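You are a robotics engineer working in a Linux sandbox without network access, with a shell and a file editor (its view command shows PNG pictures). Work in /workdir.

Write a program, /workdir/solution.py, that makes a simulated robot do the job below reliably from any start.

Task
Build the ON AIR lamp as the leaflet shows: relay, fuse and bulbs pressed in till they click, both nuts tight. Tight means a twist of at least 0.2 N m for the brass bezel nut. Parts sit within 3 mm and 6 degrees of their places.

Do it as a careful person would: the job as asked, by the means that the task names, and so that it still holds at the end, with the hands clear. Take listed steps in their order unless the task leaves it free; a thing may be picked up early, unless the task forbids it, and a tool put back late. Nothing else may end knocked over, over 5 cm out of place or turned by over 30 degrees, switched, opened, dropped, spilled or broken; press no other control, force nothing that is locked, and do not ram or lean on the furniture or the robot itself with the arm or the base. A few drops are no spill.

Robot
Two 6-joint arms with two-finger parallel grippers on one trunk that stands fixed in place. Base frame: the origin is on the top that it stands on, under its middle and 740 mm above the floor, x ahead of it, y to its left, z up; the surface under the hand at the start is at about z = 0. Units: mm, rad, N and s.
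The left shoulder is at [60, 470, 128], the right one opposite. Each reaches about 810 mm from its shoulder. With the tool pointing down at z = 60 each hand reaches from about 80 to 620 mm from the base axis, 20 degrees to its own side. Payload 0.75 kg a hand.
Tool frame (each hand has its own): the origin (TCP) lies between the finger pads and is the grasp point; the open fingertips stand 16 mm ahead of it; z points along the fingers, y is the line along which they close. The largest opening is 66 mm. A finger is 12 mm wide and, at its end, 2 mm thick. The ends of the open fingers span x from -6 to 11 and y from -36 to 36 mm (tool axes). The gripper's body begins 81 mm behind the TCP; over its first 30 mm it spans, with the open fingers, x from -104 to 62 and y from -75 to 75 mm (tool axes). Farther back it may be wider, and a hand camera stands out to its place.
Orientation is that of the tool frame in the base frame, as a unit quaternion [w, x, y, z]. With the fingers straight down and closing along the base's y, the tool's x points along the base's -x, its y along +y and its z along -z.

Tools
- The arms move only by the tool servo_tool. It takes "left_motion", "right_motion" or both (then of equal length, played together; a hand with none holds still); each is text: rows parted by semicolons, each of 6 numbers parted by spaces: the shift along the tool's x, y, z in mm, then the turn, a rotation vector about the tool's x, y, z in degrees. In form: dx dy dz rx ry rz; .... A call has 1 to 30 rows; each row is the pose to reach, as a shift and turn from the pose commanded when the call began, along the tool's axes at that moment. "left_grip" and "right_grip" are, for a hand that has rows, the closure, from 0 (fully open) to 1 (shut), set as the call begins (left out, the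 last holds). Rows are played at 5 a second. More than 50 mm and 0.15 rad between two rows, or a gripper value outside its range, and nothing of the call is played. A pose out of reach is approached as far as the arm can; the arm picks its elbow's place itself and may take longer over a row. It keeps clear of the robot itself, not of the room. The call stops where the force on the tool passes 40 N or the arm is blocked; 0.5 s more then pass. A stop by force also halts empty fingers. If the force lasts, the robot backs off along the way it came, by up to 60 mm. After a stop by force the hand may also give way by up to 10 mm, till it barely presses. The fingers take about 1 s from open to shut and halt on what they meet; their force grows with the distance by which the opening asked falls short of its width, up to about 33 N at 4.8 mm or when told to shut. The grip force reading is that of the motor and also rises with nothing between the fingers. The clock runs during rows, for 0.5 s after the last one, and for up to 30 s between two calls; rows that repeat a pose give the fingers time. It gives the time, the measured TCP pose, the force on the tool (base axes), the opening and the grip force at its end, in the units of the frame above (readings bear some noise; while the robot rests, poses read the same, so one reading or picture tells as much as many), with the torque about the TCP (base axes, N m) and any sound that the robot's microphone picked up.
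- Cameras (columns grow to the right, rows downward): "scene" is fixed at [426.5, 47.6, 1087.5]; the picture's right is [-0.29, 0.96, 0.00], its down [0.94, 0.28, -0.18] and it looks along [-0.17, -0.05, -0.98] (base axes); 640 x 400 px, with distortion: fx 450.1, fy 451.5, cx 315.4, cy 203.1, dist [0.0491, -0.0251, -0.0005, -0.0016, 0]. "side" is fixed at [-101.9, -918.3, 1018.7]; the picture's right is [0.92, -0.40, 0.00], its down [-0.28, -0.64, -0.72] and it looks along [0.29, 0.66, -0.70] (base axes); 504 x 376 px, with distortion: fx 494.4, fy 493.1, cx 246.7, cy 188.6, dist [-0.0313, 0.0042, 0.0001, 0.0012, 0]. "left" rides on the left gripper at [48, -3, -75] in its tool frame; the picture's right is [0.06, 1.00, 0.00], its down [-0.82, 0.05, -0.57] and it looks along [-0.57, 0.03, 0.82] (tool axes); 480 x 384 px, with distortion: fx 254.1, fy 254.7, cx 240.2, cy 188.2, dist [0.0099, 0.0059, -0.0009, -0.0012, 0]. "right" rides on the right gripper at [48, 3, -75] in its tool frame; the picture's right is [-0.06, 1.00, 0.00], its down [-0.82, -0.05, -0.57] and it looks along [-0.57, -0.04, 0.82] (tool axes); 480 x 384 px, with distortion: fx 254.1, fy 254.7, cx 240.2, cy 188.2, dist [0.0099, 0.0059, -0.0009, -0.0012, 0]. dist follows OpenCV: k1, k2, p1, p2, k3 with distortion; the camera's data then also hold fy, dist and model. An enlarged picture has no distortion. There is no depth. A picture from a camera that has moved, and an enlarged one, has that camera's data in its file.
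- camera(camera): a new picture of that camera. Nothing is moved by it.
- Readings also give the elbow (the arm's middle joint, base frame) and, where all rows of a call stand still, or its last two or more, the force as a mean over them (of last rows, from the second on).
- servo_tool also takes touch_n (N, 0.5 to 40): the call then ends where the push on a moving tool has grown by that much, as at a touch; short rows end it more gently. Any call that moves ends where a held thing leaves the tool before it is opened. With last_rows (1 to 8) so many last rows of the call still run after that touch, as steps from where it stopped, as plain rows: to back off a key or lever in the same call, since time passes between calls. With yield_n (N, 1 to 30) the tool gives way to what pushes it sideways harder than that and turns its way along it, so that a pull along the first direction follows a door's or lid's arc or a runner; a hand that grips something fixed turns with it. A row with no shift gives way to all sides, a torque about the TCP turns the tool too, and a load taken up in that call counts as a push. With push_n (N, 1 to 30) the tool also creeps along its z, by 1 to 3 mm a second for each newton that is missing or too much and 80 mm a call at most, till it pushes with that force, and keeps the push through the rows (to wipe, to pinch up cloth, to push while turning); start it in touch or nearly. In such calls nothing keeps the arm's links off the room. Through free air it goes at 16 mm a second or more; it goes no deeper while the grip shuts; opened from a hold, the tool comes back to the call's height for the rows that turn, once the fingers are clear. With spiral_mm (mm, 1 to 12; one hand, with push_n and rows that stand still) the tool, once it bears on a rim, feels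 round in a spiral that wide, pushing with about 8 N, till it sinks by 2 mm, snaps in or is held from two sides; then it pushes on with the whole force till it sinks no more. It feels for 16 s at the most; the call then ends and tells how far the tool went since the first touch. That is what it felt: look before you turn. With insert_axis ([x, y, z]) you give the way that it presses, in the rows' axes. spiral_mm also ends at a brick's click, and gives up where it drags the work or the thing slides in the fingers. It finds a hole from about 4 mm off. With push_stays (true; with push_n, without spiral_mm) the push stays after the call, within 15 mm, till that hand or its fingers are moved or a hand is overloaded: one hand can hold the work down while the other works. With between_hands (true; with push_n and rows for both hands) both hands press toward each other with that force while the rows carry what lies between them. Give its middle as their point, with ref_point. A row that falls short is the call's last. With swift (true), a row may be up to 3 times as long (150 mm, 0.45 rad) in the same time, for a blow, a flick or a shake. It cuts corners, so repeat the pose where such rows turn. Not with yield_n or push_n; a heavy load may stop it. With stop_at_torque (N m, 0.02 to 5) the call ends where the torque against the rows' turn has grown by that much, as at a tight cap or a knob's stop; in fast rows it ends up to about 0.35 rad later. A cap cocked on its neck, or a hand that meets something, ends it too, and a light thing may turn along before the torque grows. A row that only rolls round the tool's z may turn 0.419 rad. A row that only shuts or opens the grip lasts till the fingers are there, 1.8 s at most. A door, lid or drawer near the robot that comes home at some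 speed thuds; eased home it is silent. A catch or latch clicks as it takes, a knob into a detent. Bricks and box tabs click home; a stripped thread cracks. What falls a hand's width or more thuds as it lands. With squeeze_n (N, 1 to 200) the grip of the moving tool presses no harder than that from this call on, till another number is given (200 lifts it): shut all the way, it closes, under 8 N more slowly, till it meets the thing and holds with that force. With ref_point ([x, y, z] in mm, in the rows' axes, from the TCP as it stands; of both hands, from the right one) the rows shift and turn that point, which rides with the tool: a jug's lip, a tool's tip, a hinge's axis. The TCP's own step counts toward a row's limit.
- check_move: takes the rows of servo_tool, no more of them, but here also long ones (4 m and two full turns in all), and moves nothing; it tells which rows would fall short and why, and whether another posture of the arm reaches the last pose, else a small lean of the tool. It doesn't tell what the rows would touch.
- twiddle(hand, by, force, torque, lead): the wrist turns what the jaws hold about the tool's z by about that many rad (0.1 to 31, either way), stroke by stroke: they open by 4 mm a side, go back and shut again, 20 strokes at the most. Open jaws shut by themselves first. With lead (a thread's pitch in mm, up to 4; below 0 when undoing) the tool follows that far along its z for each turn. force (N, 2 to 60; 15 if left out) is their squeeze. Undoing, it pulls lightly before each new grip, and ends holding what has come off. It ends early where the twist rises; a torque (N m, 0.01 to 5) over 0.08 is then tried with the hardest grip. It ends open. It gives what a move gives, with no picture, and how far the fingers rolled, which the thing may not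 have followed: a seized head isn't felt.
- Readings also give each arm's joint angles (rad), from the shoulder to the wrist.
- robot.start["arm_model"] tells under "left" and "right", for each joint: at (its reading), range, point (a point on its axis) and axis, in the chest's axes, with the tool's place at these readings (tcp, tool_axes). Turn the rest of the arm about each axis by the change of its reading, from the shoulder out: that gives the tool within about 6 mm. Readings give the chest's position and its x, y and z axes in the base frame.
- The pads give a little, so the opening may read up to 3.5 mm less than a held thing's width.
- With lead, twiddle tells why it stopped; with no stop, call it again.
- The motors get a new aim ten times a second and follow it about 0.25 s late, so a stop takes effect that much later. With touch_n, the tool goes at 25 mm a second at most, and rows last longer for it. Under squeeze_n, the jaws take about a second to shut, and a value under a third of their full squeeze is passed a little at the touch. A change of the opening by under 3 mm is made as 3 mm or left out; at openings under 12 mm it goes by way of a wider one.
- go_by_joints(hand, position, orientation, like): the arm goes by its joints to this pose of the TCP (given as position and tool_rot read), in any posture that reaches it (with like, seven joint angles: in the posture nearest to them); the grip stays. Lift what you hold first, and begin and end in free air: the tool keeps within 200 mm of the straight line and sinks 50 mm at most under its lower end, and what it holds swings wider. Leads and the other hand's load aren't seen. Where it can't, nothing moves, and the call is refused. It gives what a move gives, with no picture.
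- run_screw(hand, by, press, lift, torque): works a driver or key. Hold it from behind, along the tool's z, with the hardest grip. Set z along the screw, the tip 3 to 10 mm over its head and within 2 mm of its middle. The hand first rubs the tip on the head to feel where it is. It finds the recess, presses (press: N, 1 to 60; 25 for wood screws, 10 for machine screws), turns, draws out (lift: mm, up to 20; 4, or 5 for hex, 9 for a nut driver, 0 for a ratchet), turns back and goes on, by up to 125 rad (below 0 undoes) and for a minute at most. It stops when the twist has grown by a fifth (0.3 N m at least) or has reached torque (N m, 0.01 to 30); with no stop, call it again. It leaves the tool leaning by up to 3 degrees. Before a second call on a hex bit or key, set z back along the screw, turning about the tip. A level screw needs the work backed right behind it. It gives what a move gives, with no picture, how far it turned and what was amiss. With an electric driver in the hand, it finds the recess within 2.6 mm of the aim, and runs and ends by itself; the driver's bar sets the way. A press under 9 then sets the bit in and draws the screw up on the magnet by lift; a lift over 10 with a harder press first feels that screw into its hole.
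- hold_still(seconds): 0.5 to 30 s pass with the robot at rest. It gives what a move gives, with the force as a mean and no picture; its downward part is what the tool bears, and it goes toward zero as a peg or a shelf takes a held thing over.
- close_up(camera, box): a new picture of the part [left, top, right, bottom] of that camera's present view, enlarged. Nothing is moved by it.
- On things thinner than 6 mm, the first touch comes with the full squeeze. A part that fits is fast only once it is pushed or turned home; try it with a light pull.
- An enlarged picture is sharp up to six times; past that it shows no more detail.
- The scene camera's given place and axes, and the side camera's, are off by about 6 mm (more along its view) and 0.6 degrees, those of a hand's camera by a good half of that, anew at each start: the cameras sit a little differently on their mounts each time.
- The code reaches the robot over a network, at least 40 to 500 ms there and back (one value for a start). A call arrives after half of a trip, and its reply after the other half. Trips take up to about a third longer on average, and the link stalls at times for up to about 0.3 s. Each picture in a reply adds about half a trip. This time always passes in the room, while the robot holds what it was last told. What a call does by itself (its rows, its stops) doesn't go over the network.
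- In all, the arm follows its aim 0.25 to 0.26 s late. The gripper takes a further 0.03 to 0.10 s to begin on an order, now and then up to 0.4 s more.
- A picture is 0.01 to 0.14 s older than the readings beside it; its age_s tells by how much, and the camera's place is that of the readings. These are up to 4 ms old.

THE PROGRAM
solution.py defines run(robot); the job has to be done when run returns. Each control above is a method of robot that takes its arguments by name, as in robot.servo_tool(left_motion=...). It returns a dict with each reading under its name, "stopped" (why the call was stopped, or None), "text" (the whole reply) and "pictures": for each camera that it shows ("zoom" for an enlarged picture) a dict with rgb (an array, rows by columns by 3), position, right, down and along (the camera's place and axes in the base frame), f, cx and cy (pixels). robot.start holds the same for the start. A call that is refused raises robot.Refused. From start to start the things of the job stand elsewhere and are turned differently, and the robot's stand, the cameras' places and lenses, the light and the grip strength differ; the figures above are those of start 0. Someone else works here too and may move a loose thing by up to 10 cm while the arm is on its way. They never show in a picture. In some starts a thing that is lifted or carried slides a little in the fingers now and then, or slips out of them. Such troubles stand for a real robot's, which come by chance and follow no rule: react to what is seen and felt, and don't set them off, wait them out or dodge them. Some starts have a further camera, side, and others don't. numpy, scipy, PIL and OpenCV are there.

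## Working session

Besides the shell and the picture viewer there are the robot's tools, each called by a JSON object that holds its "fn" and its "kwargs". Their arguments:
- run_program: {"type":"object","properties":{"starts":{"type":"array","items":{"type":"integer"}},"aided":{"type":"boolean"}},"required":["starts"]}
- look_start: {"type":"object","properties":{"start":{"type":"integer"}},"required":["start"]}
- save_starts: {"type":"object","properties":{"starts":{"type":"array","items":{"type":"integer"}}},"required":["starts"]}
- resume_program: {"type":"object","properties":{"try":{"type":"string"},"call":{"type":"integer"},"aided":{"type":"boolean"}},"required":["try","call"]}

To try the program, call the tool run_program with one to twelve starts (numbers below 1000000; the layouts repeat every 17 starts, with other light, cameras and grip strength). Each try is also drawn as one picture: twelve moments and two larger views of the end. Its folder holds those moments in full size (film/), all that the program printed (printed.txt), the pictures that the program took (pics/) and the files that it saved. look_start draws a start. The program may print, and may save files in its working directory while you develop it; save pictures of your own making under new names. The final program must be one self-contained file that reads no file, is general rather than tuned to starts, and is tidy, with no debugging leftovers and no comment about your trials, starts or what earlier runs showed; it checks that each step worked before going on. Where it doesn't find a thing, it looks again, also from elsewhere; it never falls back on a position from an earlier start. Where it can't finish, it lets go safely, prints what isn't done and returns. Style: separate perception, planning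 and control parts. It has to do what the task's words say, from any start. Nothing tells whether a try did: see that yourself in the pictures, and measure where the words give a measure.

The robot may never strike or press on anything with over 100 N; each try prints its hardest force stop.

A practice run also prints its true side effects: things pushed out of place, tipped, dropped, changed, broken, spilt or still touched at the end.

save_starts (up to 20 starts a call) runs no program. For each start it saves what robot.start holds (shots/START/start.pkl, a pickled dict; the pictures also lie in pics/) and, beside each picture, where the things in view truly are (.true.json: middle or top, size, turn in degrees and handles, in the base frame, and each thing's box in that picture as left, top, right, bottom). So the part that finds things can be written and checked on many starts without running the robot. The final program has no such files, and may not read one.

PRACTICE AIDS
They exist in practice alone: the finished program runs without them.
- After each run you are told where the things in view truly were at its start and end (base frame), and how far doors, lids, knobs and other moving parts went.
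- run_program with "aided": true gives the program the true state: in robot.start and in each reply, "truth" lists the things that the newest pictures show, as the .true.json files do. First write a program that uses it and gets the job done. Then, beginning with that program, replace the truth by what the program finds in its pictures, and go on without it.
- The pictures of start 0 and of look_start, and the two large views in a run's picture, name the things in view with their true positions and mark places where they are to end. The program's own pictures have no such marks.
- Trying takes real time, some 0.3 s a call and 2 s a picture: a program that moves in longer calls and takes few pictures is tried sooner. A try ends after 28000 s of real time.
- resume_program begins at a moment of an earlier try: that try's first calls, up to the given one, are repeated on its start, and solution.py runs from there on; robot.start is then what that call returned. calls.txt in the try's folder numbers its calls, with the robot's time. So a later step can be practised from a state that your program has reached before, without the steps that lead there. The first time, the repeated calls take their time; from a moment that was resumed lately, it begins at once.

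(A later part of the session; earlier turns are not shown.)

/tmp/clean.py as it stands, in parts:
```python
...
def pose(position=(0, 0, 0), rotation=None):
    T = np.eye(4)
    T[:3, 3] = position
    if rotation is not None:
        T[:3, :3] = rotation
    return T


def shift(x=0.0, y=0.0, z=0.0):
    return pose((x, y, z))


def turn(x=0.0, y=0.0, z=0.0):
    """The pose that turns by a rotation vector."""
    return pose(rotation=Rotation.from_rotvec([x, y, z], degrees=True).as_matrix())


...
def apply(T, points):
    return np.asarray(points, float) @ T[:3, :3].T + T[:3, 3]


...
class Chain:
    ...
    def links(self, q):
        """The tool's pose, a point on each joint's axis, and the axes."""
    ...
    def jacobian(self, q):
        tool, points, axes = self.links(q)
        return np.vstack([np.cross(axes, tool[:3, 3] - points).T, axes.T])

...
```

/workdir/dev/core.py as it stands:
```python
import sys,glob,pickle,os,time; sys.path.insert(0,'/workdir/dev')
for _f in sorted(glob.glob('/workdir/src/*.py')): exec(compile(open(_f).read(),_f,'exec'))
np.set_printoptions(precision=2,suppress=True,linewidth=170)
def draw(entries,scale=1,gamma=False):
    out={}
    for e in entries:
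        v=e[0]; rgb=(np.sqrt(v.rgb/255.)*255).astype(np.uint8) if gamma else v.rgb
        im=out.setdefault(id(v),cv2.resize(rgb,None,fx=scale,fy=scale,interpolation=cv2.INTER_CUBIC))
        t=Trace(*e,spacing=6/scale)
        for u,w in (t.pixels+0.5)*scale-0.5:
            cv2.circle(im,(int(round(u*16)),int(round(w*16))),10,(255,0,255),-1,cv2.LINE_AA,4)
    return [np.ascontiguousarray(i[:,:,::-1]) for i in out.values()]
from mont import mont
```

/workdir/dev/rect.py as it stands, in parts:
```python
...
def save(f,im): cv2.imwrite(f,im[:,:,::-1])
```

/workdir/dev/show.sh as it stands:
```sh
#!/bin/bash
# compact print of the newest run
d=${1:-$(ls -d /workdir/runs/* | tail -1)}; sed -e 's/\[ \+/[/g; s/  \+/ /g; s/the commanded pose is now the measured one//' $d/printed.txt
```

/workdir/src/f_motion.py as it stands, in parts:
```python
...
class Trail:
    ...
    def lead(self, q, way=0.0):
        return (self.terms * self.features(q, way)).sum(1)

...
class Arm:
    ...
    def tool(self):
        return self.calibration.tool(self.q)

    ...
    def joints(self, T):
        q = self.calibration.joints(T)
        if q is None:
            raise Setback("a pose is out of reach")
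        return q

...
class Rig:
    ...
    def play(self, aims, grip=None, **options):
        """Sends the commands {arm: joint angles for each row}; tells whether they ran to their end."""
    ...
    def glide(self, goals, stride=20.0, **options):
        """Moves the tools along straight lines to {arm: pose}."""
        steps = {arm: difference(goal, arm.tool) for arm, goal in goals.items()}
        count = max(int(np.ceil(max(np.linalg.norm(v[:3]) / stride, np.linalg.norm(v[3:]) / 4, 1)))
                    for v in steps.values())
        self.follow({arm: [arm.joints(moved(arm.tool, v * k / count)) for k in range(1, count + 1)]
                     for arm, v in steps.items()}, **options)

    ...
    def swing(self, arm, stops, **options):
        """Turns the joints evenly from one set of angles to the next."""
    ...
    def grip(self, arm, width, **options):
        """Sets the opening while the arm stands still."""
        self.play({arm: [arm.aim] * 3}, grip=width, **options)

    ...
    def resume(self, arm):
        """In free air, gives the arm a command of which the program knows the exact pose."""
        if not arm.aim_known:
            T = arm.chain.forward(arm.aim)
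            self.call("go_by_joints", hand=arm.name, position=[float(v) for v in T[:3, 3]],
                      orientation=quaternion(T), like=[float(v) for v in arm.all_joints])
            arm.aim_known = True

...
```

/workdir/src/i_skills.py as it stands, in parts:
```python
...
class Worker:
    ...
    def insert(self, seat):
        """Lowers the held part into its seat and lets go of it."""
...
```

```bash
            if rig.clicks > clicks or np.linalg.norm(drift[:2]) > 3.5:
                break
        self.rise()

    def screw(self, nut, seat):
        """Runs a nut down its stud stroke by stroke and tightens it; the torque is the wrist's own reading."""
        rig, tip = self.rig, (0, 0, FINGERTIP)
        tool = self.stand_over(nut, np.r_[nut.T[:2, 3], self.bench.place_of(seat)[2, 3] + 5], tip, NUT_OPENING)
        arm = self.arm
        for _ in range(14):
            self.centre_on(tool)
            rig.roll(arm, -ROLL_RANGE - arm.roll, 23)
            rig.grip(arm, 0)
            if not 20 < arm.width < 28:
                raise Setback("the fingers missed the nut")
            rig.roll(arm, ROLL_RANGE - arm.roll, 14, stop_at_torque=SNUG)
            dev_note("stroke", arm.roll, arm.torque[2], arm.width, (arm.tool - tool)[:3, 3])  # DEV
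            tight = (rig.reply["stopped"] or arm.torque[2] > SNUG) and self.tighten()
            rig.grip(arm, NUT_OPENING)
            if tight:
                return self.rise()
        raise Setback("the nut does not get tight")

    def centre_on(self, tool):
        """Sets the open hand on a pose's axis, at whatever roll it has."""
        arm = self.arm
        goal = frame(tool[:3, 3], tool[:3, 2], arm.tool[:3, 1])
        if np.linalg.norm((goal - arm.tool)[:3, 3]) > 10:
            self.rig.glide({arm: along(UP, 16, goal)}, stride=8)
            self.rig.settle({arm: along(UP, 16, goal)}, 1.0, (0, 0, 12))
            self.rig.glide({arm: goal}, stride=5, free=False)
        self.rig.settle({arm: goal}, 0.7, (0, 0, 12), (1, 1, 0.8, 0.5, 0.5, 0.01), tries=6)

    def tighten(self):
        """Turns on in small steps until two readings in a row show a tight nut; tells whether they did."""
        arm, readings = self.arm, [0.0]
        while arm.roll < ROLL_RANGE + 3 and len(readings) < 16:
            self.rig.roll(arm, 2.0 if readings[-1] > 0.7 * TIGHT else 4.0, 2)
            readings.append(arm.torque[2])
            if min(readings[-2:]) > TIGHT:
                dev_note("tight", np.array(readings))  # DEV
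                return True
        dev_note("not tight", np.array(readings))  # DEV
        return False

    def fit(self, part, seat):
        """Brings a part to its seat, makes it fast there and checks that it is."""
        self.bring(part, seat)
        clicks = self.rig.clicks
        self.insert(seat)
        height = self.bench.inspect(self.arm, part, seat)
        for attempt in range(3):
            silent = seat.kind in PINS and self.rig.clicks == clicks
            dev_note("height", height, "silent" if silent else "")  # DEV
            if seat.kind is NUT and (attempt == 0 or height > HOME):
                self.screw(part, seat)
            elif seat.kind in PARTS and (height > HOME or silent):
                self.press(part, CLICK_FORCES[attempt:] if seat.kind in PINS else (6 + 4 * attempt,))
            else:
                break
            height = self.bench.inspect(self.arm, part, seat)
        if height > HOME:
            raise Setback(f"the {part} stands {height:.0f} mm too high")
        if seat.kind in PINS and self.rig.clicks == clicks:
            print(f"The {part} is down in its socket and was pressed hard, but no click was heard.")
        part.T[2, 3] = self.bench.place_of(seat)[2, 3]
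        part.T = frame(part.T[:3, 3], UP, part.T[:3, 1])
        part.fitted = True

    def recover(self):
        """After a setback: lays down what is still held, and takes the hand up into free air."""
        arm = self.arm
        if arm is None:
            return
        self.rig.call("hold_still", seconds=0.5)
        if self.grasp and arm.width > 0.5 * self.grasp.hold.width:
            try:
                self.rise()
                return self.put_back()
            except Setback as trouble:
                print(f"While putting the {self.grasp and self.grasp.part} back: {trouble}.")
        self.grasp = None
        self.rig.grip(arm, min(arm.width + 7, WIDEST))
        if arm.tool[2, 3] < 130:
            self.rise(way_out(arm.tool))
        self.rig.resume(arm)
E
cat > src/j_job.py <<'E'


# ======================================================================================
# The job.
# ======================================================================================

TRIES = 7


class Job:
    """The leaflet's steps in their order; after a setback it looks again and goes on."""

    def __init__(self, robot):
        self.rig = Rig(robot)
        self.bench = Bench(self.rig)
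        self.worker = Worker(self.bench)
        self.open_seats = [list(step) for step in STEPS]
        self.stale = True

    def attempt(self, action, *arguments):
        """Tells whether an action worked; if not, the hands are made free and the bench will be surveyed anew."""
        try:
            action(*arguments)
            return True
        except (Setback, np.linalg.LinAlgError) as trouble:
            print(f"Setback: {trouble}.")
        self.stale = True
        for _ in range(3):
            try:
                self.worker.recover()
                break
            except Setback as trouble:
                print(f"While freeing the hand: {trouble}.")
        return False

    def look_around(self):
        if self.stale:
            self.bench.survey()
            self.stale = False

    def prepare(self):
        for arm in self.rig.arms:
            self.rig.resume(arm)
        self.look_around()
        for arm in self.rig.arms:
            if len(arm.calibration.sightings) < 4:
                self.bench.calibrate(arm)

    def choose(self, seat, step):
        """The part for a seat. Like parts go to like seats in their order along the lamp."""
        self.look_around()
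        if not self.bench.loose(seat):
            self.bench.survey()
        if not self.bench.loose(seat):
            self.bench.search(seat)
        parts = sorted(self.bench.loose(seat), key=lambda part: part.middle[1])
        if not parts:
            raise Setback(f"no {seat} is in sight")
        rank = sum(other.kind is seat.kind and other.letter == seat.letter and other.T[1, 3] < seat.T[1, 3]
                   for other in step)
        return min(parts, key=lambda part: (part.failures, abs(parts.index(part) - rank)))

    def fill(self, seat, step):
        part = self.choose(seat, step)
        print("SEAT", seat, seat.T[:2, 3], "t=%.0f" % self.rig.reply["time_s"])  # DEV
        part.failures += 1
        self.worker.fit(part, seat)

    def complete(self, step):
        """Fills the seats of one step; tells whether all are filled."""
        failures = {seat: 0 for seat in step}
        while step:
            dev_checkpoint(self)  # DEV
            seat = min(step, key=lambda seat: failures[seat] // 2)
            if failures[seat] >= TRIES:
                return False
            if self.attempt(self.fill, seat, step):
                step.remove(seat)
            else:
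                failures[seat] += 1
        return True

    def withdraw(self):
        for arm in self.rig.arms:
            self.bench.park(arm)

    def run(self):
        if any(self.attempt(self.prepare) for _ in range(3)):
            all(self.complete(step) for step in self.open_seats)
        any(self.attempt(self.withdraw) for _ in range(3))
        missing = [str(seat) for step in self.open_seats for seat in step]
        print("Not done: " + ", ".join(missing) + "." if missing else "The lamp is built.")


def run(robot):
    Job(robot).run()
E
cat >> src/z_dev.py <<'E'
def dev_checkpoint(job):  # DEV
    n = getattr(job.rig.robot, "n", None)  # DEV
    if isinstance(n, int):  # DEV
        import pickle  # DEV
        pickle.dump(dict(n=n, arms=job.rig.arms, clicks=job.rig.clicks, scene=job.bench.scene, stale=job.stale, misses=job.bench.misses, things=[(t.kind.name, t.T, t.letter, t.fitted, t.failures) for t in job.bench.things], seats=[[STEPS[k].index(s) for s in step] for k, step in enumerate(job.open_seats)]), open(f"ck{n:04d}.pkl", "wb"))  # DEV
        print("ck", n, end=" ")  # DEV
E
cat > dev/harness.py <<'E'
from core import *
import core
KINDS={k.name:k for k in (BOARD,BASE,GRID,BEZEL,BULB,FUSE,RELAY,NUT,LENS)}
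class Counter:
    def __init__(s,robot,n=0): s._r=robot; s.n=n; s.start=robot.start; s.Refused=robot.Refused; s.truth=None
    def __getattr__(s,name):
        f=getattr(s._r,name)
        def g(**k):
            s.n+=1; r=f(**k)
            if r.get('truth'): s.truth=r['truth']['things'] if isinstance(r['truth'],dict) else r['truth']
            return r
        return g
def restore(robot,path):
    C=pickle.load(open(glob.glob('/workdir/runs/'+path)[0],'rb'))
    rig=Rig.__new__(Rig); rig.robot=Counter(robot,C['n']); rig.arms=C['arms']; rig.clicks=C['clicks']; rig.reply={'time_s':0}
    job=Job.__new__(Job); job.rig=rig; job.bench=b=Bench(rig); job.worker=Worker(b); job.stale=C['stale']
    b.scene=C['scene']; b.misses=C['misses']; b.things=[]
    for k,T,l,f,n in C['things']:
        t=Thing(KINDS[k],T,l); t.fitted=f; t.failures=n; b.things.append(t)
    job.open_seats=[[STEPS[k][i] for i in s] for k,s in enumerate(C['seats'])]
    return job
def whole(robot):
    t=time.time(); Job(Counter(robot)).run(); print('real',time.time()-t,'cpu',time.process_time())
E
cat > dev/build.py <<'E'
import sys
ORDER='a_geom c_kit b_vision d_find h_bench g_plan e_arm f_motion i_skills j_job'.split()
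if len(sys.argv)>1 and sys.argv[1]=='dev':
    open('/workdir/solution.py','w').write("import sys; sys.path.insert(0,'/workdir/dev')\nfrom harness import *\ndef run(robot):\n    whole(robot)\n")
else:
    import re
    s=''.join(l for f in ORDER for l in open(f'/workdir/src/{f}.py') if not l.rstrip().endswith('# DEV'))
    s=re.sub(r'\n{4,}','\n\n\n',s).rstrip()+'\n'
    open(sys.argv[1] if len(sys.argv)>1 else '/workdir/solution.py','w').write(s); print(s.count('\n'),'lines')
E
python dev/build.py /tmp/clean.py; python -m pyflakes /tmp/clean.py 2>&1 | head; python -c "exec(open('/tmp/clean.py').read())"; python dev/build.py dev; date
```

```text
2263 lines
python3.13: No module named pyflakes
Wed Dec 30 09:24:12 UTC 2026
```

{"fn": "run_program", "kwargs": {"starts": [35]}}

```text
start 35: the program ran to its end; ended at 1180 s after 702 calls; force stops 0; side effects: none; picture: runs/026_start35/film.png
truly, at the start (base frame, mm): white reflector grid middle [370.0, 35.0, 32.0], turned -90.0 degrees; red letter lens middle [170.0, -60.0, 17.0], turned -38.0 degrees; red letter lens middle [230.0, -377.0, 17.0], turned 88.0 degrees; red letter lens middle [147.0, 274.0, 11.0], turned 120.0 degrees; red letter lens middle [453.0, 473.0, 11.0], turned -68.0 degrees; red letter lens middle [282.0, 366.0, 21.0], turned -115.0 degrees; black lamp bezel middle [463.0, 35.0, 22.0], turned -90.0 degrees; blue tally relay middle [323.0, 259.0, 19.0], turned -18.0 degrees; orange fuse carrier middle [296.0, -186.0, 17.0], turned 136.0 degrees; push-in bulb middle [477.0, 261.0, 19.0], turned -61.0 degrees; push-in bulb middle [382.0, 459.0, 9.0], turned 59.0 degrees; push-in bulb middle [318.0, 460.0, 9.0], turned -122.0 degrees; push-in bulb middle [307.0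, -274.0, 19.0], turned -61.0 degrees; push-in bulb middle [339.0, -360.0, 19.0], turned -146.0 degrees; brass bezel nut middle [504.0, -340.0, 17.0], turned 21.0 degrees; brass bezel nut middle [379.0, -269.0, 17.0], turned 25.0 degrees
truly, at the end (base frame, mm): white reflector grid middle [370.0, 35.0, 32.0], turned -90.0 degrees; red letter lens middle [169.0, -60.0, 17.0], turned -37.0 degrees; red letter lens middle [230.0, -379.0, 17.0], turned 90.0 degrees; red letter lens middle [147.0, 274.0, 11.0], turned 120.0 degrees; red letter lens middle [453.0, 473.0, 11.0], turned -68.0 degrees; red letter lens middle [282.0, 366.0, 21.0], turned -115.0 degrees; black lamp bezel middle [463.0, 35.0, 22.0], turned -90.0 degrees; blue tally relay middle [273.0, 61.0, 35.0], turned -93.0 degrees; orange fuse carrier middle [248.0, 62.0, 32.0], turned 174.0 degrees; push-in bulb middle [259.0, 14.0, 37.0], turned 143.0 degrees; push-in bulb middle [382.0, 459.0, 9.0], turned 59.0 degrees; push-in bulb middle [318.0, 460.0, 9.0], turned -122.0 degrees; push-in bulb middle [331.0, 99.0, 19.0], turned -5.0 degrees; push-in bulb middle [342.0, -362.0, 19.0], turned -57.0 degrees; brass bezel nut middle [504.0, -340.0, 17.0], turned 21.0 degrees; brass bezel nut middle [379.0, -269.0, 17.0], turned 25.0 degrees
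eing the hand: servo_tool was refused: row 1 steps farther than a row can; nothing moved.
ck 672 Setback: servo_tool was refused: row 1 steps farther than a row can; nothing moved.
   [1150 hold_still]  [('right', array([ 79.,  22.,  96., -60.,  40., -94.]), array([-0.1,  5.8,  1.1,  0.5, -0.9,  0.2]))]
While freeing the hand: servo_tool was refused: row 1 steps farther than a row can; nothing moved.
   [1153 hold_still]  [('right', array([ 79.,  22.,  96., -60.,  40., -94.]), array([-0.1,  5.8,  1.1,  0.5, -0.9,  0.2]))]
While freeing the hand: servo_tool was refused: row 1 steps farther than a row can; nothing moved.
   [1156 hold_still]  [('right', array([ 79.,  22.,  96., -60.,  40., -94.]), array([-0.1,  5.8,  1.1,  0.5, -0.9,  0.2]))]
While freeing the hand: servo_tool was refused: row 1 steps farther than a row can; nothing moved.
Setback: servo_tool was refused: row 1 steps farther than a row can; nothing moved.
   [1160 hold_still]  [('right', array([ 79.,  22.,  96., -60.,  40., -94.]), array([-0.1,  5.8,  1.1,  0.5, -0.9,  0.2]))]
While freeing the hand: servo_tool was refused: row 1 steps farther than a row can; nothing moved.
   [1164 hold_still]  [('right', array([ 79.,  22.,  96., -60.,  40., -94.]), array([-0.1,  5.8,  1.1,  0.5, -0.9,  0.2]))]
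While freeing the hand: servo_tool was refused: row 1 steps farther than a row can; nothing moved.
   [1167 hold_still]  [('right', array([ 79.,  22.,  96., -60.,  40., -94.]), array([-0.1,  5.8,  1.1,  0.5, -0.9,  0.2]))]
While freeing the hand: servo_tool was refused: row 1 steps farther than a row can; nothing moved.
Setback: servo_tool was refused: row 1 steps farther than a row can; nothing moved.
   [1171 hold_still]  [('right', array([ 79.,  22.,  96., -60.,  40., -94.]), array([-0.1,  5.8,  1.1,  0.5, -0.9,  0.2]))]
While freeing the hand: servo_tool was refused: row 1 steps farther than a row can; nothing moved.
   [1175 hold_still]  [('right', array([ 79.,  22.,  96., -60.,  40., -94.]), array([-0.1,  5.8,  1.1,  0.5, -0.9,  0.2]))]
While freeing the hand: servo_tool was refused: row 1 steps farther than a row can; nothing moved.
   [1178 hold_still]  [('right', array([ 79.,  22.,  96., -60.,  40., -94.]), array([-0.1,  5.8,  1.1,  0.5, -0.9,  0.2]))]
While freeing the hand: servo_tool was refused: row 1 steps farther than a row can; nothing moved.
Not done: bulb, bulb, bulb, bulb, bulb, grid, lens A, lens N, lens I, lens O, lens R, bezel, nut, nut.
real 1043.4554357528687 cpu 50.856291348
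```

```bash
cd /workdir; bash dev/show.sh runs/026_start35 | grep -v "^While freeing\|hold_still\]" | cut -c1-250 | head -150
```

```text
 frame base 0.99 [-0.17 0.03 1.94 0.3 0.67 -0.03]
 frame grid 1.0 [0.02 0.05 0.92 0.19 0.18 -0. ]
 frame bezel 0.99 [0.08 -0.07 -1.44 -0.2 0.73 -0. ]
 survey: gr[110,,,0] be[203,,,0] O[-92,-96] R[,22,331] I[193,438] N[,-30,-414] A[-113,,239] re[,62,220] fu[,,40,-225] nu[,245,-377] nu[,119,-304] bu[,,86,-392] bu[118,417] bu[,62,432] bu[213,233] bu[,,43,-302]
 cal 14.6/0.80(0.83,566) cal 3.7/0.37(0.93,637) cal 3.9/0.70(0.94,763) cal 2.1/0.41(0.94,610) cal 1.3/0.28(0.96,228) cal 1.1/0.21(0.94,311) cal 0.7/0.33(0.99,164) cal 1.0/0.15(0.94,344) cal 20.0/3.96(0.90,557) cal 10.5/0.65(0.91,568) cal 1.0/0.27(0.9
 plan relay: left lean 90A w21.6 gap 7 G[28. 0. 10.5] cost 0.0+0.7+0.0 stopover [-2. 240. 18.]
 #1 examine relay score 0.94 moved [-0.5 -0.3 0.3] [-3.1 3.1 1.4] cal 0.5/0.07(0.96,181)
 plan relay: left lean 90A w21.6 gap 7 G[24. 0. 9.] cost 0.0+0.6+0.1 stopover [-2. 240. 18.]
 #2 hover relay score 0.93 moved [-0. -0. 0.] [-0.5 -0. 0. ] cal 0.3/0.10(0.95,335)
 grasp off [-0.2 0.15 -0.49] closed 20.9 21.6
 #3 in hand relay score 0.93 moved [-0.7 -0.2 -0.4] [0. -0.4 -0.1] cal 0.2/0.09(0.92,180)
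 #4 in hand relay score 0.99 moved [-0.1 -0. -0.1] [-0. -0.5 0. ] cal 0.4/0.17(0.97,144)
 plan relay: left lean 45A w21.6 gap 7 G[-16.4 0. 30.4] cost 0.7+0.7+1.0 
 #5 examine relay score 0.96 moved [-0.6 0. 0.4] [-1. 0.6 0.4] cal 0.2/0.12(0.91,222)
 plan relay: left lean 45A w21.6 gap 7 G[-16.4 0. 30.4] cost 0.7+0.7+1.0 
 #6 hover relay score 0.92 moved [-0. 0. -0.] [0. 0.4 -0.2] cal 0.3/0.04(0.77,185)
 grasp off [-0.41 0.01 0.2 ] closed 20.9 21.6
 #7 in hand relay score 0.80 moved [-0.4 -0.1 -0.2] [0.1 0.4 -0.1] cal 0.3/0.07(0.78,183)
 #8 in hand relay score 0.98 moved [0.1 -0. 0.1] [0. 0. -0.1] cal 1.1/0.08(1.00,179)
 seat [-0.02 0.36] 0.99 220
 lined up 0.32 3 sunk 0.42 [0.5 -1.4 3.4]
 [299 servo_tool] the left tool went since the first touch: [-0.2, 1.2, -4.3] 
 #9 in hand relay score 0.95 moved [0. -0. 0.] [-0. -0. 0.1] 
 inserted [0.48 -0.26 3.26] 2.73 [-2.6 -4.2 8. ]
 seat [-0.11 0.08] 0.7 364
 #10 inspect relay score 0.35 moved [-0. 0. 4.4] [-0.3 -0.1 0.2] cal 0.4/0.30(0.76,229)
 seat [0. -0.09] 0.72 547
 #11 inspect relay score 0.40 moved [-0.1 0. -0.2] [0.2 -0. -0.4] cal 0.7/0.26(0.83,375)
Setback: the relay is not in its seat.
ck 130 frame base 0.98 [-0.36 3.15 2.07 0.31 0.74 0.26]
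 LAMP MOVED [-0.36 3.15 0. 0. 0. 0.26]
 frame grid 1.0 [0.03 0.06 0.17 -0.05 -0.11 0. ]
 frame bezel 0.99 [-0.07 0.08 -0.55 -0.47 0.41 -0.04]
 survey: gr[110,,,0] be[203,,,0] O[-92,-96] R[,22,331] I[193,438] N[,-30,-414] A[-113,,239] fu[,,40,-225] nu[,245,-377] nu[,119,-304] bu[,,86,-392] bu[118,417] bu[,62,432] re[12,30] bu[210,232] bu[,,46,-300]
SEAT relay [12. 24.] t=330
 plan relay: left lean 0A w16.6 gap 7 G[2. -0. 30.] cost 0.0+0.4+0.0 
 #12 examine relay score 0.90 moved [-0.5 -1.2 -5.6] [-6.9 -2.8 1.5] cal 0.7/0.11(0.89,388)
 plan relay: left lean 0B w16.6 gap 7 G[2. 0. 30.] cost 0.0+0.4+0.0 
 #13 hover relay score 0.89 moved [0. -0. -0.1] [-0.2 0.1 -0. ] cal 1.0/0.22(0.97,439)
 grasp off [-0.38 0.07 -0.3 ] closed 15.8 16.6
 #14 in hand relay score 0.69 moved [-1. 0. -1.3] [-0.2 1.3 0.3] cal 0.2/0.08(0.26,172)
 #15 in hand relay score 1.00 moved [0. -0. 0.] [-0. 0.2 0.1] cal 0.7/0.38(0.34,163)
Setback: the lamp is not where it was.
ck 164 frame base 0.99 [4.54 7.42 1.92 -0.08 0.79 -1.95]
 LAMP MOVED [4.4 7.43 0. 0. 0. -1.95]
 frame grid 1.0 [0.05 -0.05 0.01 -0.04 -0.06 -0. ]
 frame bezel 0.99 [-0.04 -0.02 0.01 -0.16 0.34 -0.01]
 survey: gr[110,,,0] be[203,,,0] O[-92,-96] R[,22,331] I[193,438] N[,-30,-414] A[-113,,239] fu[,,40,-225] nu[,245,-377] nu[,119,-304] bu[118,417] bu[,62,432] bu[210,232] bu[,,46,-300] re[12,27] bu[,,88,-393]
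SEAT fuse [-14. 24.] t=402
 plan fuse: right lean 55B w14.1 gap 7 G[18.4 0. 25. ] cost 0.1+1.0+1.1 
 #16 examine fuse score 0.77 moved [-0.9 -0.1 0.7] [0.7 0.6 -5.7] cal 0.8/0.17(0.98,209)
 plan fuse: right lean 55B w14.1 gap 7 G[18.4 0. 23.5] cost 0.3+0.8+1.1 
 #17 hover fuse score 0.72 moved [-0. -0.1 -0. ] [0.1 0.1 -0.2] cal 0.8/0.13(0.94,101)
 grasp off [0.59 0.32 -0.08] closed 12.6 14.1
 #18 in hand fuse score 0.96 moved [0.1 0. 0.1] [0. -0.1 -0. ] cal 0.5/0.14(0.98,94)
 #19 in hand fuse score 0.75 moved [-0. -0.3 -0.1] [0. 0.4 -0. ] cal 0.9/0.18(0.86,300)
 seat [0.24 0.03] 0.86 444
 lined up 0.35 6 sunk 0.35 [-0.5 -1.3 3. ]
 [469 servo_tool] the right tool went since the first touch: [-0.4, 0.1, -6.8] | heard: snap | stopped in row 3 (right hand): it sank and bears again, or is held from two sides;  
 #20 in hand fuse score 0.50 moved [-0.2 0. -0.2] [0. 0.2 -0. ] 
 inserted [0.32 -0.06 -0.17] 0.8 [-0.5 -3.9 0.6]
 seat [0.19 0.2 ] 0.79 482
 #21 inspect fuse score 0.70 moved [-0. 0. -0.1] [0.1 -0.4 0. ] cal 0.9/0.26(0.86,412)
 height -0.06 
ck 208 SEAT relay [12. 24.] t=483
 plan relay: left lean 0A w21.6 gap 7 G[2. -0. 30.] cost 0.0+0.4+0.0 
 #22 examine relay score 0.95 moved [0. -0.4 -0.2] [1.2 -3. 2.2] cal 0.5/0.15(0.91,387)
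 plan relay: left lean 0A w21.6 gap 7 G[2. -0. 30.] cost 0.0+0.4+0.0 
 #23 hover relay score 0.78 moved [0.2 0.1 -0.1] [-0.3 0.2 -0.7] cal 0.4/0.12(1.00,191)
 grasp off [0.12 -0.31 -0.5 ] closed 20.9 21.6
 #24 in hand relay score 0.73 moved [-0.1 -0. -0. ] [0. -0.9 -0. ] cal 0.2/0.08(1.00,193)
 #25 in hand relay score 0.75 moved [-1.2 -0. 0.9] [-0.1 3.7 0.2] cal 0.3/0.08(1.00,154)
 seat [0.15 -0.13] 1.0 337
 lined up 0.33 4 sunk 2.06 [-0.6 2. 3.4]
 [549 servo_tool] the left tool went since the first touch: [0.1, 0.1, -6.3] | heard: snap | stopped in row 3 (left hand): it sank and bears again, or is held from two sides;  
 #26 in hand relay score 0.97 moved [-0. 0. -0.] [-0. -0. 0.] 
 inserted [0.87 -0.13 -1.79] 0.4 [-0.5 1.3 0.2]
 seat [0.27 -0.07] 0.97 331
 #27 inspect relay score 0.90 moved [-0.1 -0.4 0.1] [0.5 -1.1 0.2] cal 0.2/0.19(0.96,215)
 height 0.24 
ck 244 SEAT bulb [0. -24.] t=560
 plan bulb: left lean 55B w18.1 gap 7 G[23.7 0. 25.7] cost 0.2+1.0+0.7 
 #28 examine bulb score 0.78 moved [-0.1 0.2 0.6] [0.2 0.1 -0.6] cal 0.2/0.07(0.95,245)
 plan bulb: left lean 55B w18.1 gap 7 G[23.7 0. 24.2] cost 0.2+1.0+0.7 
 #29 hover bulb score 0.78 moved [-0.1 0. 0. ] [0.1 0. 0.2] cal 0.2/0.08(0.97,184)
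 grasp off [-0.21 0.56 -0.21] closed 16.2 18.1
 #30 in hand bulb score 0.84 moved [-0.5 0. -0.1] [-0.1 0.3 0.1] cal 0.1/0.04(0.97,75)
 #31 in hand bulb score 0.66 moved [-0. -0.1 0. ] [0.1 0.1 -0.1] cal 0.4/0.13(0.96,240)
 seat [0.07 0. ] 0.94 365
 lined up 0.38 7 sunk -0.66 [-2.3 6.1 8.2]
 [639 servo_tool] the left tool went since the first touch: [1.7, -0.7, -8.0] | stopped in row 3 (left hand): it sank and bears again, or is held from two sides;  
 #32 in hand bulb score 0.64 moved [-0.6 0.2 -0.3] [-0. 0.1 0.1] 
 inserted [2.37 -1.81 1.59] 2.25 [-1.5 3.9 3.1]
 seat [0.18 -0.05] 0.99 339
 #33 inspect bulb score 0.87 moved [0.1 0. 1.6] [0.1 -0.3 0. ] cal 0.2/0.12(0.98,257)
 height 1.64 silent
 pushed 16 [0.55 -4.88 -2.16] [0.7 0.5 16.8]
 seat [0.11 -0.09] 1.0 340
 #34 inspect bulb score 0.85 moved [0.1 0.1 1.7] [0.1 -0.3 0. ] cal 0.3/0.19(1.00,236)
 height 1.71 silent
 pushed 24 [1.38 -5.49 -2.52] [-2.5 3.4 26.1]
 seat [-0.03 -0.09] 1.0 339
 #35 inspect bulb score 0.84 moved [0.1 -0. 1.6] [0. -0.3 0. ] cal 0.3/0.17(0.99,237)
 height 1.66 silent
 pushed 30 [1.85 -6.13 -2.53] [-5. 11.5 28.2]
 seat [0.02 -0.19] 1.0 338
 #36 inspect bulb score 0.88 moved [-0. -0.1 1.9] [0.1 -0.1 0. ] cal 0.5/0.17(1.00,236)
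Setback: the bulb stands 2 mm too high.
ck 324 frame base 0.91 [0.05 -0.24 1.74 0.17 0.89 -0.02]
 frame grid 1.0 [0.14 -0.2 0.04 -0.04 -0.02 0.01]
 frame bezel 1.0 [0.05 -0.21 0.54 -0.05 0.22 -0.01]
 survey: gr[110,,,0] be[203,,,0] O[-92,-96] R[,22,331] I[193,438] N[,-30,-414] A[-113,,239] nu[,245,-377] nu[,119,-304] bu[118,417] bu[,62,432] bu[,,3,-14] bu[,,46,-300] bu[,,88,-393]
SEAT bulb [0. -24.] t=725
 plan bulb: right lean 45A w18.1 gap 7 G[-16.7 0. 29.2] cost 0.3+1.0+0.4 
 #37 examine bulb score 0.85 moved [-0.3 0.4 0.4] [0.4 0.2 -0.6] cal 0.3/0.05(0.83,46)
 plan bulb: right lean 45A w18.1 gap 7 G[-16.7 0. 29.2] cost 0.3+1.0+0.4 
 #38 hover bulb score 0.82 moved [-0.2 -0.1 0.1] [-0.3 -0.2 0.3] cal 0.4/0.19(0.96,133)
 grasp off [0.27 -0.19 -0.32] closed 16.2 18.1
 #39 in hand bulb score 0.78 moved [0.3 0.1 0.2] [0. 0.3 0. ] cal 0.2/0.12(0.96,167)
 #40 in hand bulb score 0.65 moved [0.4 -0.1 0.2] [0. 0. 0.] cal 1.2/0.19(0.99,159)
 seat [0.3 0.29] 0.91 317
 [793 servo_tool] heard: snap 
 lined up 13.7 12 sunk -24.0 [1.6 -1.1 18.2]
 [818 servo_tool] the right tool went since the first touch: [10.6, -0.6, -40.5] | stopped in row 3 (right hand): it sank and bears again, or is held from two sides;  
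 #41 in hand bulb score 0.09 moved [-0.9 0. -0.6] [0. -0.2 0. ] 
Setback: the bulb is not in the fingers as it was taken.
While putting the bulb back: the arm fell short of its way.
ck 382 Setback: servo_tool was refused: row 1 steps farther than a row can; nothing moved.
ck 392 Setback: servo_tool was refused: row 1 steps farther than a row can; nothing moved.
ck 402 Setback: servo_tool was refused: row 1 steps farther than a row can; nothing moved.
ck 412 Setback: servo_tool was refused: row 1 steps farther than a row can; nothing moved.
ck 422 Setback: servo_tool was refused: row 1 steps farther than a row can; nothing moved.
ck 432 Setback: servo_tool was refused: row 1 steps farther than a row can; nothing moved.
ck 442 Setback: servo_tool was refused: row 1 steps farther than a row can; nothing moved.
ck 452 Setback: servo_tool was refused: row 1 steps farther than a row can; nothing moved.
ck 462 Setback: servo_tool was refused: row 1 steps farther than a row can; nothing moved.
ck 472 Setback: servo_tool was refused: row 1 steps farther than a row can; nothing moved.
ck 482 Setback: servo_tool was refused: row 1 steps farther than a row can; nothing moved.
ck 492 Setback: servo_tool was refused: row 1 steps farther than a row can; nothing moved.
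ck 502 Setback: servo_tool was refused: row 1 steps farther than a row can; nothing moved.
ck 512 Setback: servo_tool was refused: row 1 steps farther than a row can; nothing moved.
ck 522 Setback: servo_tool was refused: row 1 steps farther than a row can; nothing moved.
ck 532 Setback: servo_tool was refused: row 1 steps farther than a row can; nothing moved.
ck 542 Setback: servo_tool was refused: row 1 steps farther than a row can; nothing moved.
ck 552 Setback: servo_tool was refused: row 1 steps farther than a row can; nothing moved.
ck 562 Setback: servo_tool was refused: row 1 steps farther than a row can; nothing moved.
ck 572 Setback: servo_tool was refused: row 1 steps farther than a row can; nothing moved.
ck 582 Setback: servo_tool was refused: row 1 steps farther than a row can; nothing moved.
ck 592 Setback: servo_tool was refused: row 1 steps farther than a row can; nothing moved.
ck 602 Setback: servo_tool was refused: row 1 steps farther than a row can; nothing moved.
```

```bash
cd /workdir; for d in runs/015_*; do echo $d $(stat -c '%w' $d | cut -c12-19) $(stat -c '%y' $d/printed.txt | cut -c12-19) $(wc -l < $d/calls.txt) $(ls $d/pics | wc -l); done; ls -l --time-style=full-iso runs/021_start1/ck* runs/026_start35/ck0[0-4]* | awk '{print $7,$9}' | cut -c1-8,19-; awk '{print $4}' runs/026_start35/calls.txt | sort | uniq -c; bash dev/show.sh runs/026_start35 | grep -A8 "not in the fingers" | cut -c1-250; nproc
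cat > solution.py <<'E'
import sys; sys.path.insert(0,'/workdir/dev')
from harness import *
def run(robot):
    rig=Rig(robot); rng=np.random.default_rng(0); L={a.name:[] for a in rig.arms}
    for a in rig.arms: rig.resume(a)
    for k in range(24):
        rig.play({a:[a.q+a.trail.lead(a.q)+rng.choice([-1,1],6)*np.radians([0.13,0.66,0.38,0.1,0.2,0.17])*rng.uniform(0.5,1.3)]*8 for a in rig.arms})
        for a in rig.arms:
            J=a.chain.jacobian(a.q); L[a.name].append(np.r_[a.aim-a.q, J.T@np.r_[a.force/1000,a.torque]])
    for n,v in L.items():
        v=np.array(v); print(n,[(round(np.polyfit(v[:,j],v[:,6+j],1)[0],1),round(np.corrcoef(v[:,j],v[:,6+j])[0,1],2)) for j in range(6)])
E
```

```text
runs/015_start17 04:52:10 04:52:25 15 30
runs/015_start20 04:51:57 04:52:12 13 26
runs/015_start22 04:52:10 04:52:25 13 26
runs/015_start25 04:52:09 04:52:27 16 32
runs/015_start27 04:52:18 04:52:35 13 26
runs/015_start29 04:51:58 04:52:16 14 28
runs/015_start31 04:52:07 04:52:22 11 22
runs/015_start32 04:51:58 04:52:14 14 28
runs/015_start33 04:51:58 04:52:13 13 24
05:49:18 runs/021_start1/ck0123_done0.pkl
05:51:06 runs/021_start1/ck0160_done1.pkl
05:52:38 runs/021_start1/ck0200_done2.pkl
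05:53:54 runs/021_start1/ck0234_done3.pkl
05:55:23 runs/021_start1/ck0268_done4.pkl
05:57:18 runs/021_start1/ck0301_done5.pkl
05:59:04 runs/021_start1/ck0330_done6.pkl
06:00:29 runs/021_start1/ck0362_done7.pkl
06:01:39 runs/021_start1/ck0394_done8.pkl
06:03:06 runs/021_start1/ck0437_done9.pkl
06:04:25 runs/021_start1/ck0471_done10.pkl
06:05:51 runs/021_start1/ck0504_done11.pkl
06:07:02 runs/021_start1/ck0534_done12.pkl
06:08:17 runs/021_start1/ck0571_done13.pkl
09:26:26 runs/026_start35/ck0066.pkl
09:28:56 runs/026_start35/ck0130.pkl
09:30:13 runs/026_start35/ck0164.pkl
09:31:52 runs/026_start35/ck0208.pkl
09:33:14 runs/026_start35/ck0244.pkl
09:35:44 runs/026_start35/ck0324.pkl
09:38:23 runs/026_start35/ck0382.pkl
09:38:29 runs/026_start35/ck0392.pkl
09:38:35 runs/026_start35/ck0402.pkl
09:38:41 runs/026_start35/ck0412.pkl
09:38:47 runs/026_start35/ck0422.pkl
09:38:53 runs/026_start35/ck0432.pkl
09:39:00 runs/026_start35/ck0442.pkl
09:39:07 runs/026_start35/ck0452.pkl
09:39:13 runs/026_start35/ck0462.pkl
09:39:20 runs/026_start35/ck0472.pkl
09:39:26 runs/026_start35/ck0482.pkl
09:39:33 runs/026_start35/ck0492.pkl
     68 camera
     20 close_up
      9 go_by_joints
    166 hold_still
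    308 servo_tool
Setback: the bulb is not in the fingers as it was taken.
While putting the bulb back: the arm fell short of its way.
While freeing the hand: servo_tool was refused: row 1 steps farther than a row can; nothing moved.
 [827 hold_still] [('right', array([79., 23., 97., -60., 39., -94.]), array([0.1, 5.2, 0.7, 0.2, -0.2, 0.3]))]
While freeing the hand: servo_tool was refused: row 1 steps farther than a row can; nothing moved.
 [831 hold_still] [('right', array([79., 23., 97., -60., 39., -94.]), array([0.1, 5.3, 0.8, 0.4, -0.3, 0.3]))]
While freeing the hand: servo_tool was refused: row 1 steps farther than a row can; nothing moved.
ck 382 Setback: servo_tool was refused: row 1 steps farther than a row can; nothing moved.
 [835 hold_still] [('right', array([79., 23., 97., -60., 39., -94.]), array([0.1, 5.4, 0.9, 0.1, -0.5, 0.8]))]
2
```

{"fn": "run_program", "kwargs": {"starts": [1,2], "aided": true}}

```text
start 1: the program ran to its end; ended at 63 s after 26 calls; force stops 0; side effects: none; picture: runs/027_start1/film.png
truly, at the start (base frame, mm): white reflector grid middle [370.0, 35.0, 32.0], turned -90.0 degrees; red letter lens middle [170.0, -60.0, 17.0], turned -38.0 degrees; red letter lens middle [230.0, -377.0, 17.0], turned 88.0 degrees; red letter lens middle [147.0, 274.0, 11.0], turned 120.0 degrees; red letter lens middle [453.0, 473.0, 11.0], turned -68.0 degrees; red letter lens middle [282.0, 366.0, 21.0], turned -115.0 degrees; black lamp bezel middle [463.0, 35.0, 22.0], turned -90.0 degrees; blue tally relay middle [323.0, 259.0, 19.0], turned -18.0 degrees; orange fuse carrier middle [296.0, -186.0, 17.0], turned 136.0 degrees; push-in bulb middle [477.0, 261.0, 19.0], turned -60.0 degrees; push-in bulb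 middle [381.0, 459.0, 9.0], turned 60.0 degrees; push-in bulb middle [318.0, 460.0, 9.0], turned -122.0 degrees; push-in bulb middle [307.0, -274.0, 19.0], turned -61.0 degrees; push-in bulb middle [339.0, -359.0, 19.0], turned -146.0 degrees; brass bezel nut middle [504.0, -340.0, 17.0], turned 21.0 degrees; brass bezel nut middle [379.0, -269.0, 17.0], turned 25.0 degrees
truly, at the end (base frame, mm): white reflector grid middle [370.0, 35.0, 32.0], turned -90.0 degrees; red letter lens middle [170.0, -60.0, 17.0], turned -38.0 degrees; red letter lens middle [230.0, -377.0, 17.0], turned 88.0 degrees; red letter lens middle [147.0, 274.0, 11.0], turned 120.0 degrees; red letter lens middle [453.0, 473.0, 11.0], turned -68.0 degrees; red letter lens middle [282.0, 366.0, 21.0], turned -115.0 degrees; black lamp bezel middle [463.0, 35.0, 22.0], turned -90.0 degrees; blue tally relay middle [323.0, 259.0, 19.0], turned -18.0 degrees; orange fuse carrier middle [296.0, -186.0, 17.0], turned 136.0 degrees; push-in bulb middle [477.0, 261.0, 19.0], turned -60.0 degrees; push-in bulb middle [381.0, 459.0, 9.0], turned 60.0 degrees; push-in bulb middle [318.0, 460.0, 9.0], turned -122.0 degrees; push-in bulb middle [307.0, -274.0, 19.0], turned -61.0 degrees; push-in bulb middle [339.0, -359.0, 19.0], turned -146.0 degrees; brass bezel nut middle [504.0, -340.0, 17.0], turned 21.0 degrees; brass bezel nut middle [379.0, -269.0, 17.0], turned 25.0 degrees
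left [(np.float64(-32.4), np.float64(-0.27)), (np.float64(-41.5), np.float64(-0.63)), (np.float64(-123.2), np.float64(-0.46)), (np.float64(3.2), np.float64(0.04)), (np.float64(-44.8), np.float64(-0.18)), (np.float64(2.1), np.float64(0.22))]
right [(np.float64(-36.0), np.float64(-0.18)), (np.float64(-30.4), np.float64(-0.45)), (np.float64(-156.7), np.float64(-0.46)), (np.float64(-6.3), np.float64(-0.08)), (np.float64(42.3), np.float64(0.12)), (np.float64(-2.4), np.float64(-0.18))]

start 2: the program ran to its end; ended at 54 s after 26 calls; force stops 0; side effects: none; picture: runs/027_start2/film.png
truly, at the start (base frame, mm): white reflector grid middle [370.0, -65.0, 32.0], turned -90.0 degrees; red letter lens middle [269.0, -392.0, 21.0], turned -108.0 degrees; red letter lens middle [153.0, -226.0, 11.0], turned 171.0 degrees; red letter lens middle [172.0, 202.0, 17.0], turned -177.0 degrees; red letter lens middle [425.0, 352.0, 17.0], turned 65.0 degrees; red letter lens middle [288.0, 238.0, 21.0], turned 121.0 degrees; black lamp bezel middle [463.0, -65.0, 22.0], turned -90.0 degrees; blue tally relay middle [474.0, 215.0, 19.0], turned 177.0 degrees; orange fuse carrier middle [384.0, -290.0, 17.0], turned -148.0 degrees; push-in bulb middle [359.0, 241.0, 19.0], turned -92.0 degrees; push-in bulb middle [301.0, 161.0, 19.0], turned 17.0 degrees; push-in bulb middle [306.0, 364.0, 9.0], turned 145.0 degrees; push-in bulb middle [459.0, -291.0, 19.0], turned -57.0 degrees; push-in bulb middle [488.0, -463.0, 19.0], turned -148.0 degrees; brass bezel nut middle [404.0, -374.0, 17.0], turned -95.0 degrees; brass bezel nut middle [317.0, -297.0, 17.0], turned 134.0 degrees
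truly, at the end (base frame, mm): white reflector grid middle [370.0, -65.0, 32.0], turned -90.0 degrees; red letter lens middle [269.0, -392.0, 21.0], turned -108.0 degrees; red letter lens middle [153.0, -226.0, 11.0], turned 171.0 degrees; red letter lens middle [172.0, 202.0, 17.0], turned -177.0 degrees; red letter lens middle [425.0, 352.0, 17.0], turned 65.0 degrees; red letter lens middle [288.0, 238.0, 21.0], turned 121.0 degrees; black lamp bezel middle [463.0, -65.0, 22.0], turned -90.0 degrees; blue tally relay middle [474.0, 215.0, 19.0], turned 177.0 degrees; orange fuse carrier middle [384.0, -290.0, 17.0], turned -148.0 degrees; push-in bulb middle [359.0, 241.0, 19.0], turned -92.0 degrees; push-in bulb middle [301.0, 161.0, 19.0], turned 17.0 degrees; push-in bulb middle [306.0, 364.0, 9.0], turned 145.0 degrees; push-in bulb middle [459.0, -291.0, 19.0], turned -57.0 degrees; push-in bulb middle [488.0, -463.0, 19.0], turned -148.0 degrees; brass bezel nut middle [404.0, -374.0, 17.0], turned -95.0 degrees; brass bezel nut middle [317.0, -297.0, 17.0], turned 134.0 degrees
left [(np.float64(-40.6), np.float64(-0.33)), (np.float64(-10.3), np.float64(-0.11)), (np.float64(-4.7), np.float64(-0.01)), (np.float64(-12.4), np.float64(-0.21)), (np.float64(-214.5), np.float64(-0.46)), (np.float64(-3.9), np.float64(-0.31))]
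right [(np.float64(-41.3), np.float64(-0.35)), (np.float64(-53.8), np.float64(-0.77)), (np.float64(-160.1), np.float64(-0.62)), (np.float64(5.5), np.float64(0.07)), (np.float64(4.7), np.float64(0.01)), (np.float64(2.0), np.float64(0.19))]
```

```bash
cd /workdir; cat > solution.py <<'E'
import sys; sys.path.insert(0,'/workdir/dev')
from harness import *
def run(robot):
    rig=Rig(robot); rng=np.random.default_rng(0); a=rig.arms[1]
    for b in rig.arms: rig.resume(b)
    L=[]; K=np.array([300,500,300,60,60,10.])
    for tilt in ((35,0),(0,-30)):
        T=shift(110,-170,70)@turn(*tilt,0)@turn(z=60)@DOWN
        rig.swing(a,[a.joints(shift(z=60)@T)]); rig.grip(a,0); rig.glide({a:T})
        for k in range(16):
            z=a.tool[2,3]; rig.glide({a:shift(*T[:2,3],z-6)@pose(rotation=T[:3,:3])},stride=3,free=False)
            if z-a.tool[2,3]<2 and a.force[2]>4: break
        q0=a.q; tip=apply(a.tool,(2.5,0,FINGERTIP)); print('tip',tip,np.degrees(q0))
        _,P,A=a.chain.links(q0); Jp=np.cross(A,tip-P)/1000
        for k in range(14):
            f=(6,24)[k%2]; F=f*np.r_[rng.uniform(-.35,.35,2),-1]
            aim=q0+a.trail.lead(q0)+Jp@F/K
            if not rig.play({a:[(a.aim+aim)/2]+[aim]*5}): print('stopped'); break
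            J=a.chain.jacobian(a.q); tau=-J.T@np.r_[a.force/1000,a.torque]; d=a.aim-a.q-a.trail.lead(a.q)
            L.append(np.r_[d,tau]); print(F.round(),a.force,(apply(a.tool,(2.5,0,FINGERTIP))-tip).round(1),np.degrees(d),tau)
        rig.glide({a:shift(z=15)@a.tool},free=False); rig.glide({a:T},free=False); rig.resume(a)
    v=np.array(L); print([(int(1/np.polyfit(v[:,6+j],v[:,j],1)[0]),int(np.polyfit(v[:,j],v[:,6+j],1)[0]),float(round(np.corrcoef(v[:,j],v[:,6+j])[0,1],2))) for j in range(6)])
    np.save('k.npy',v)
E
```

```text
(no output)
```

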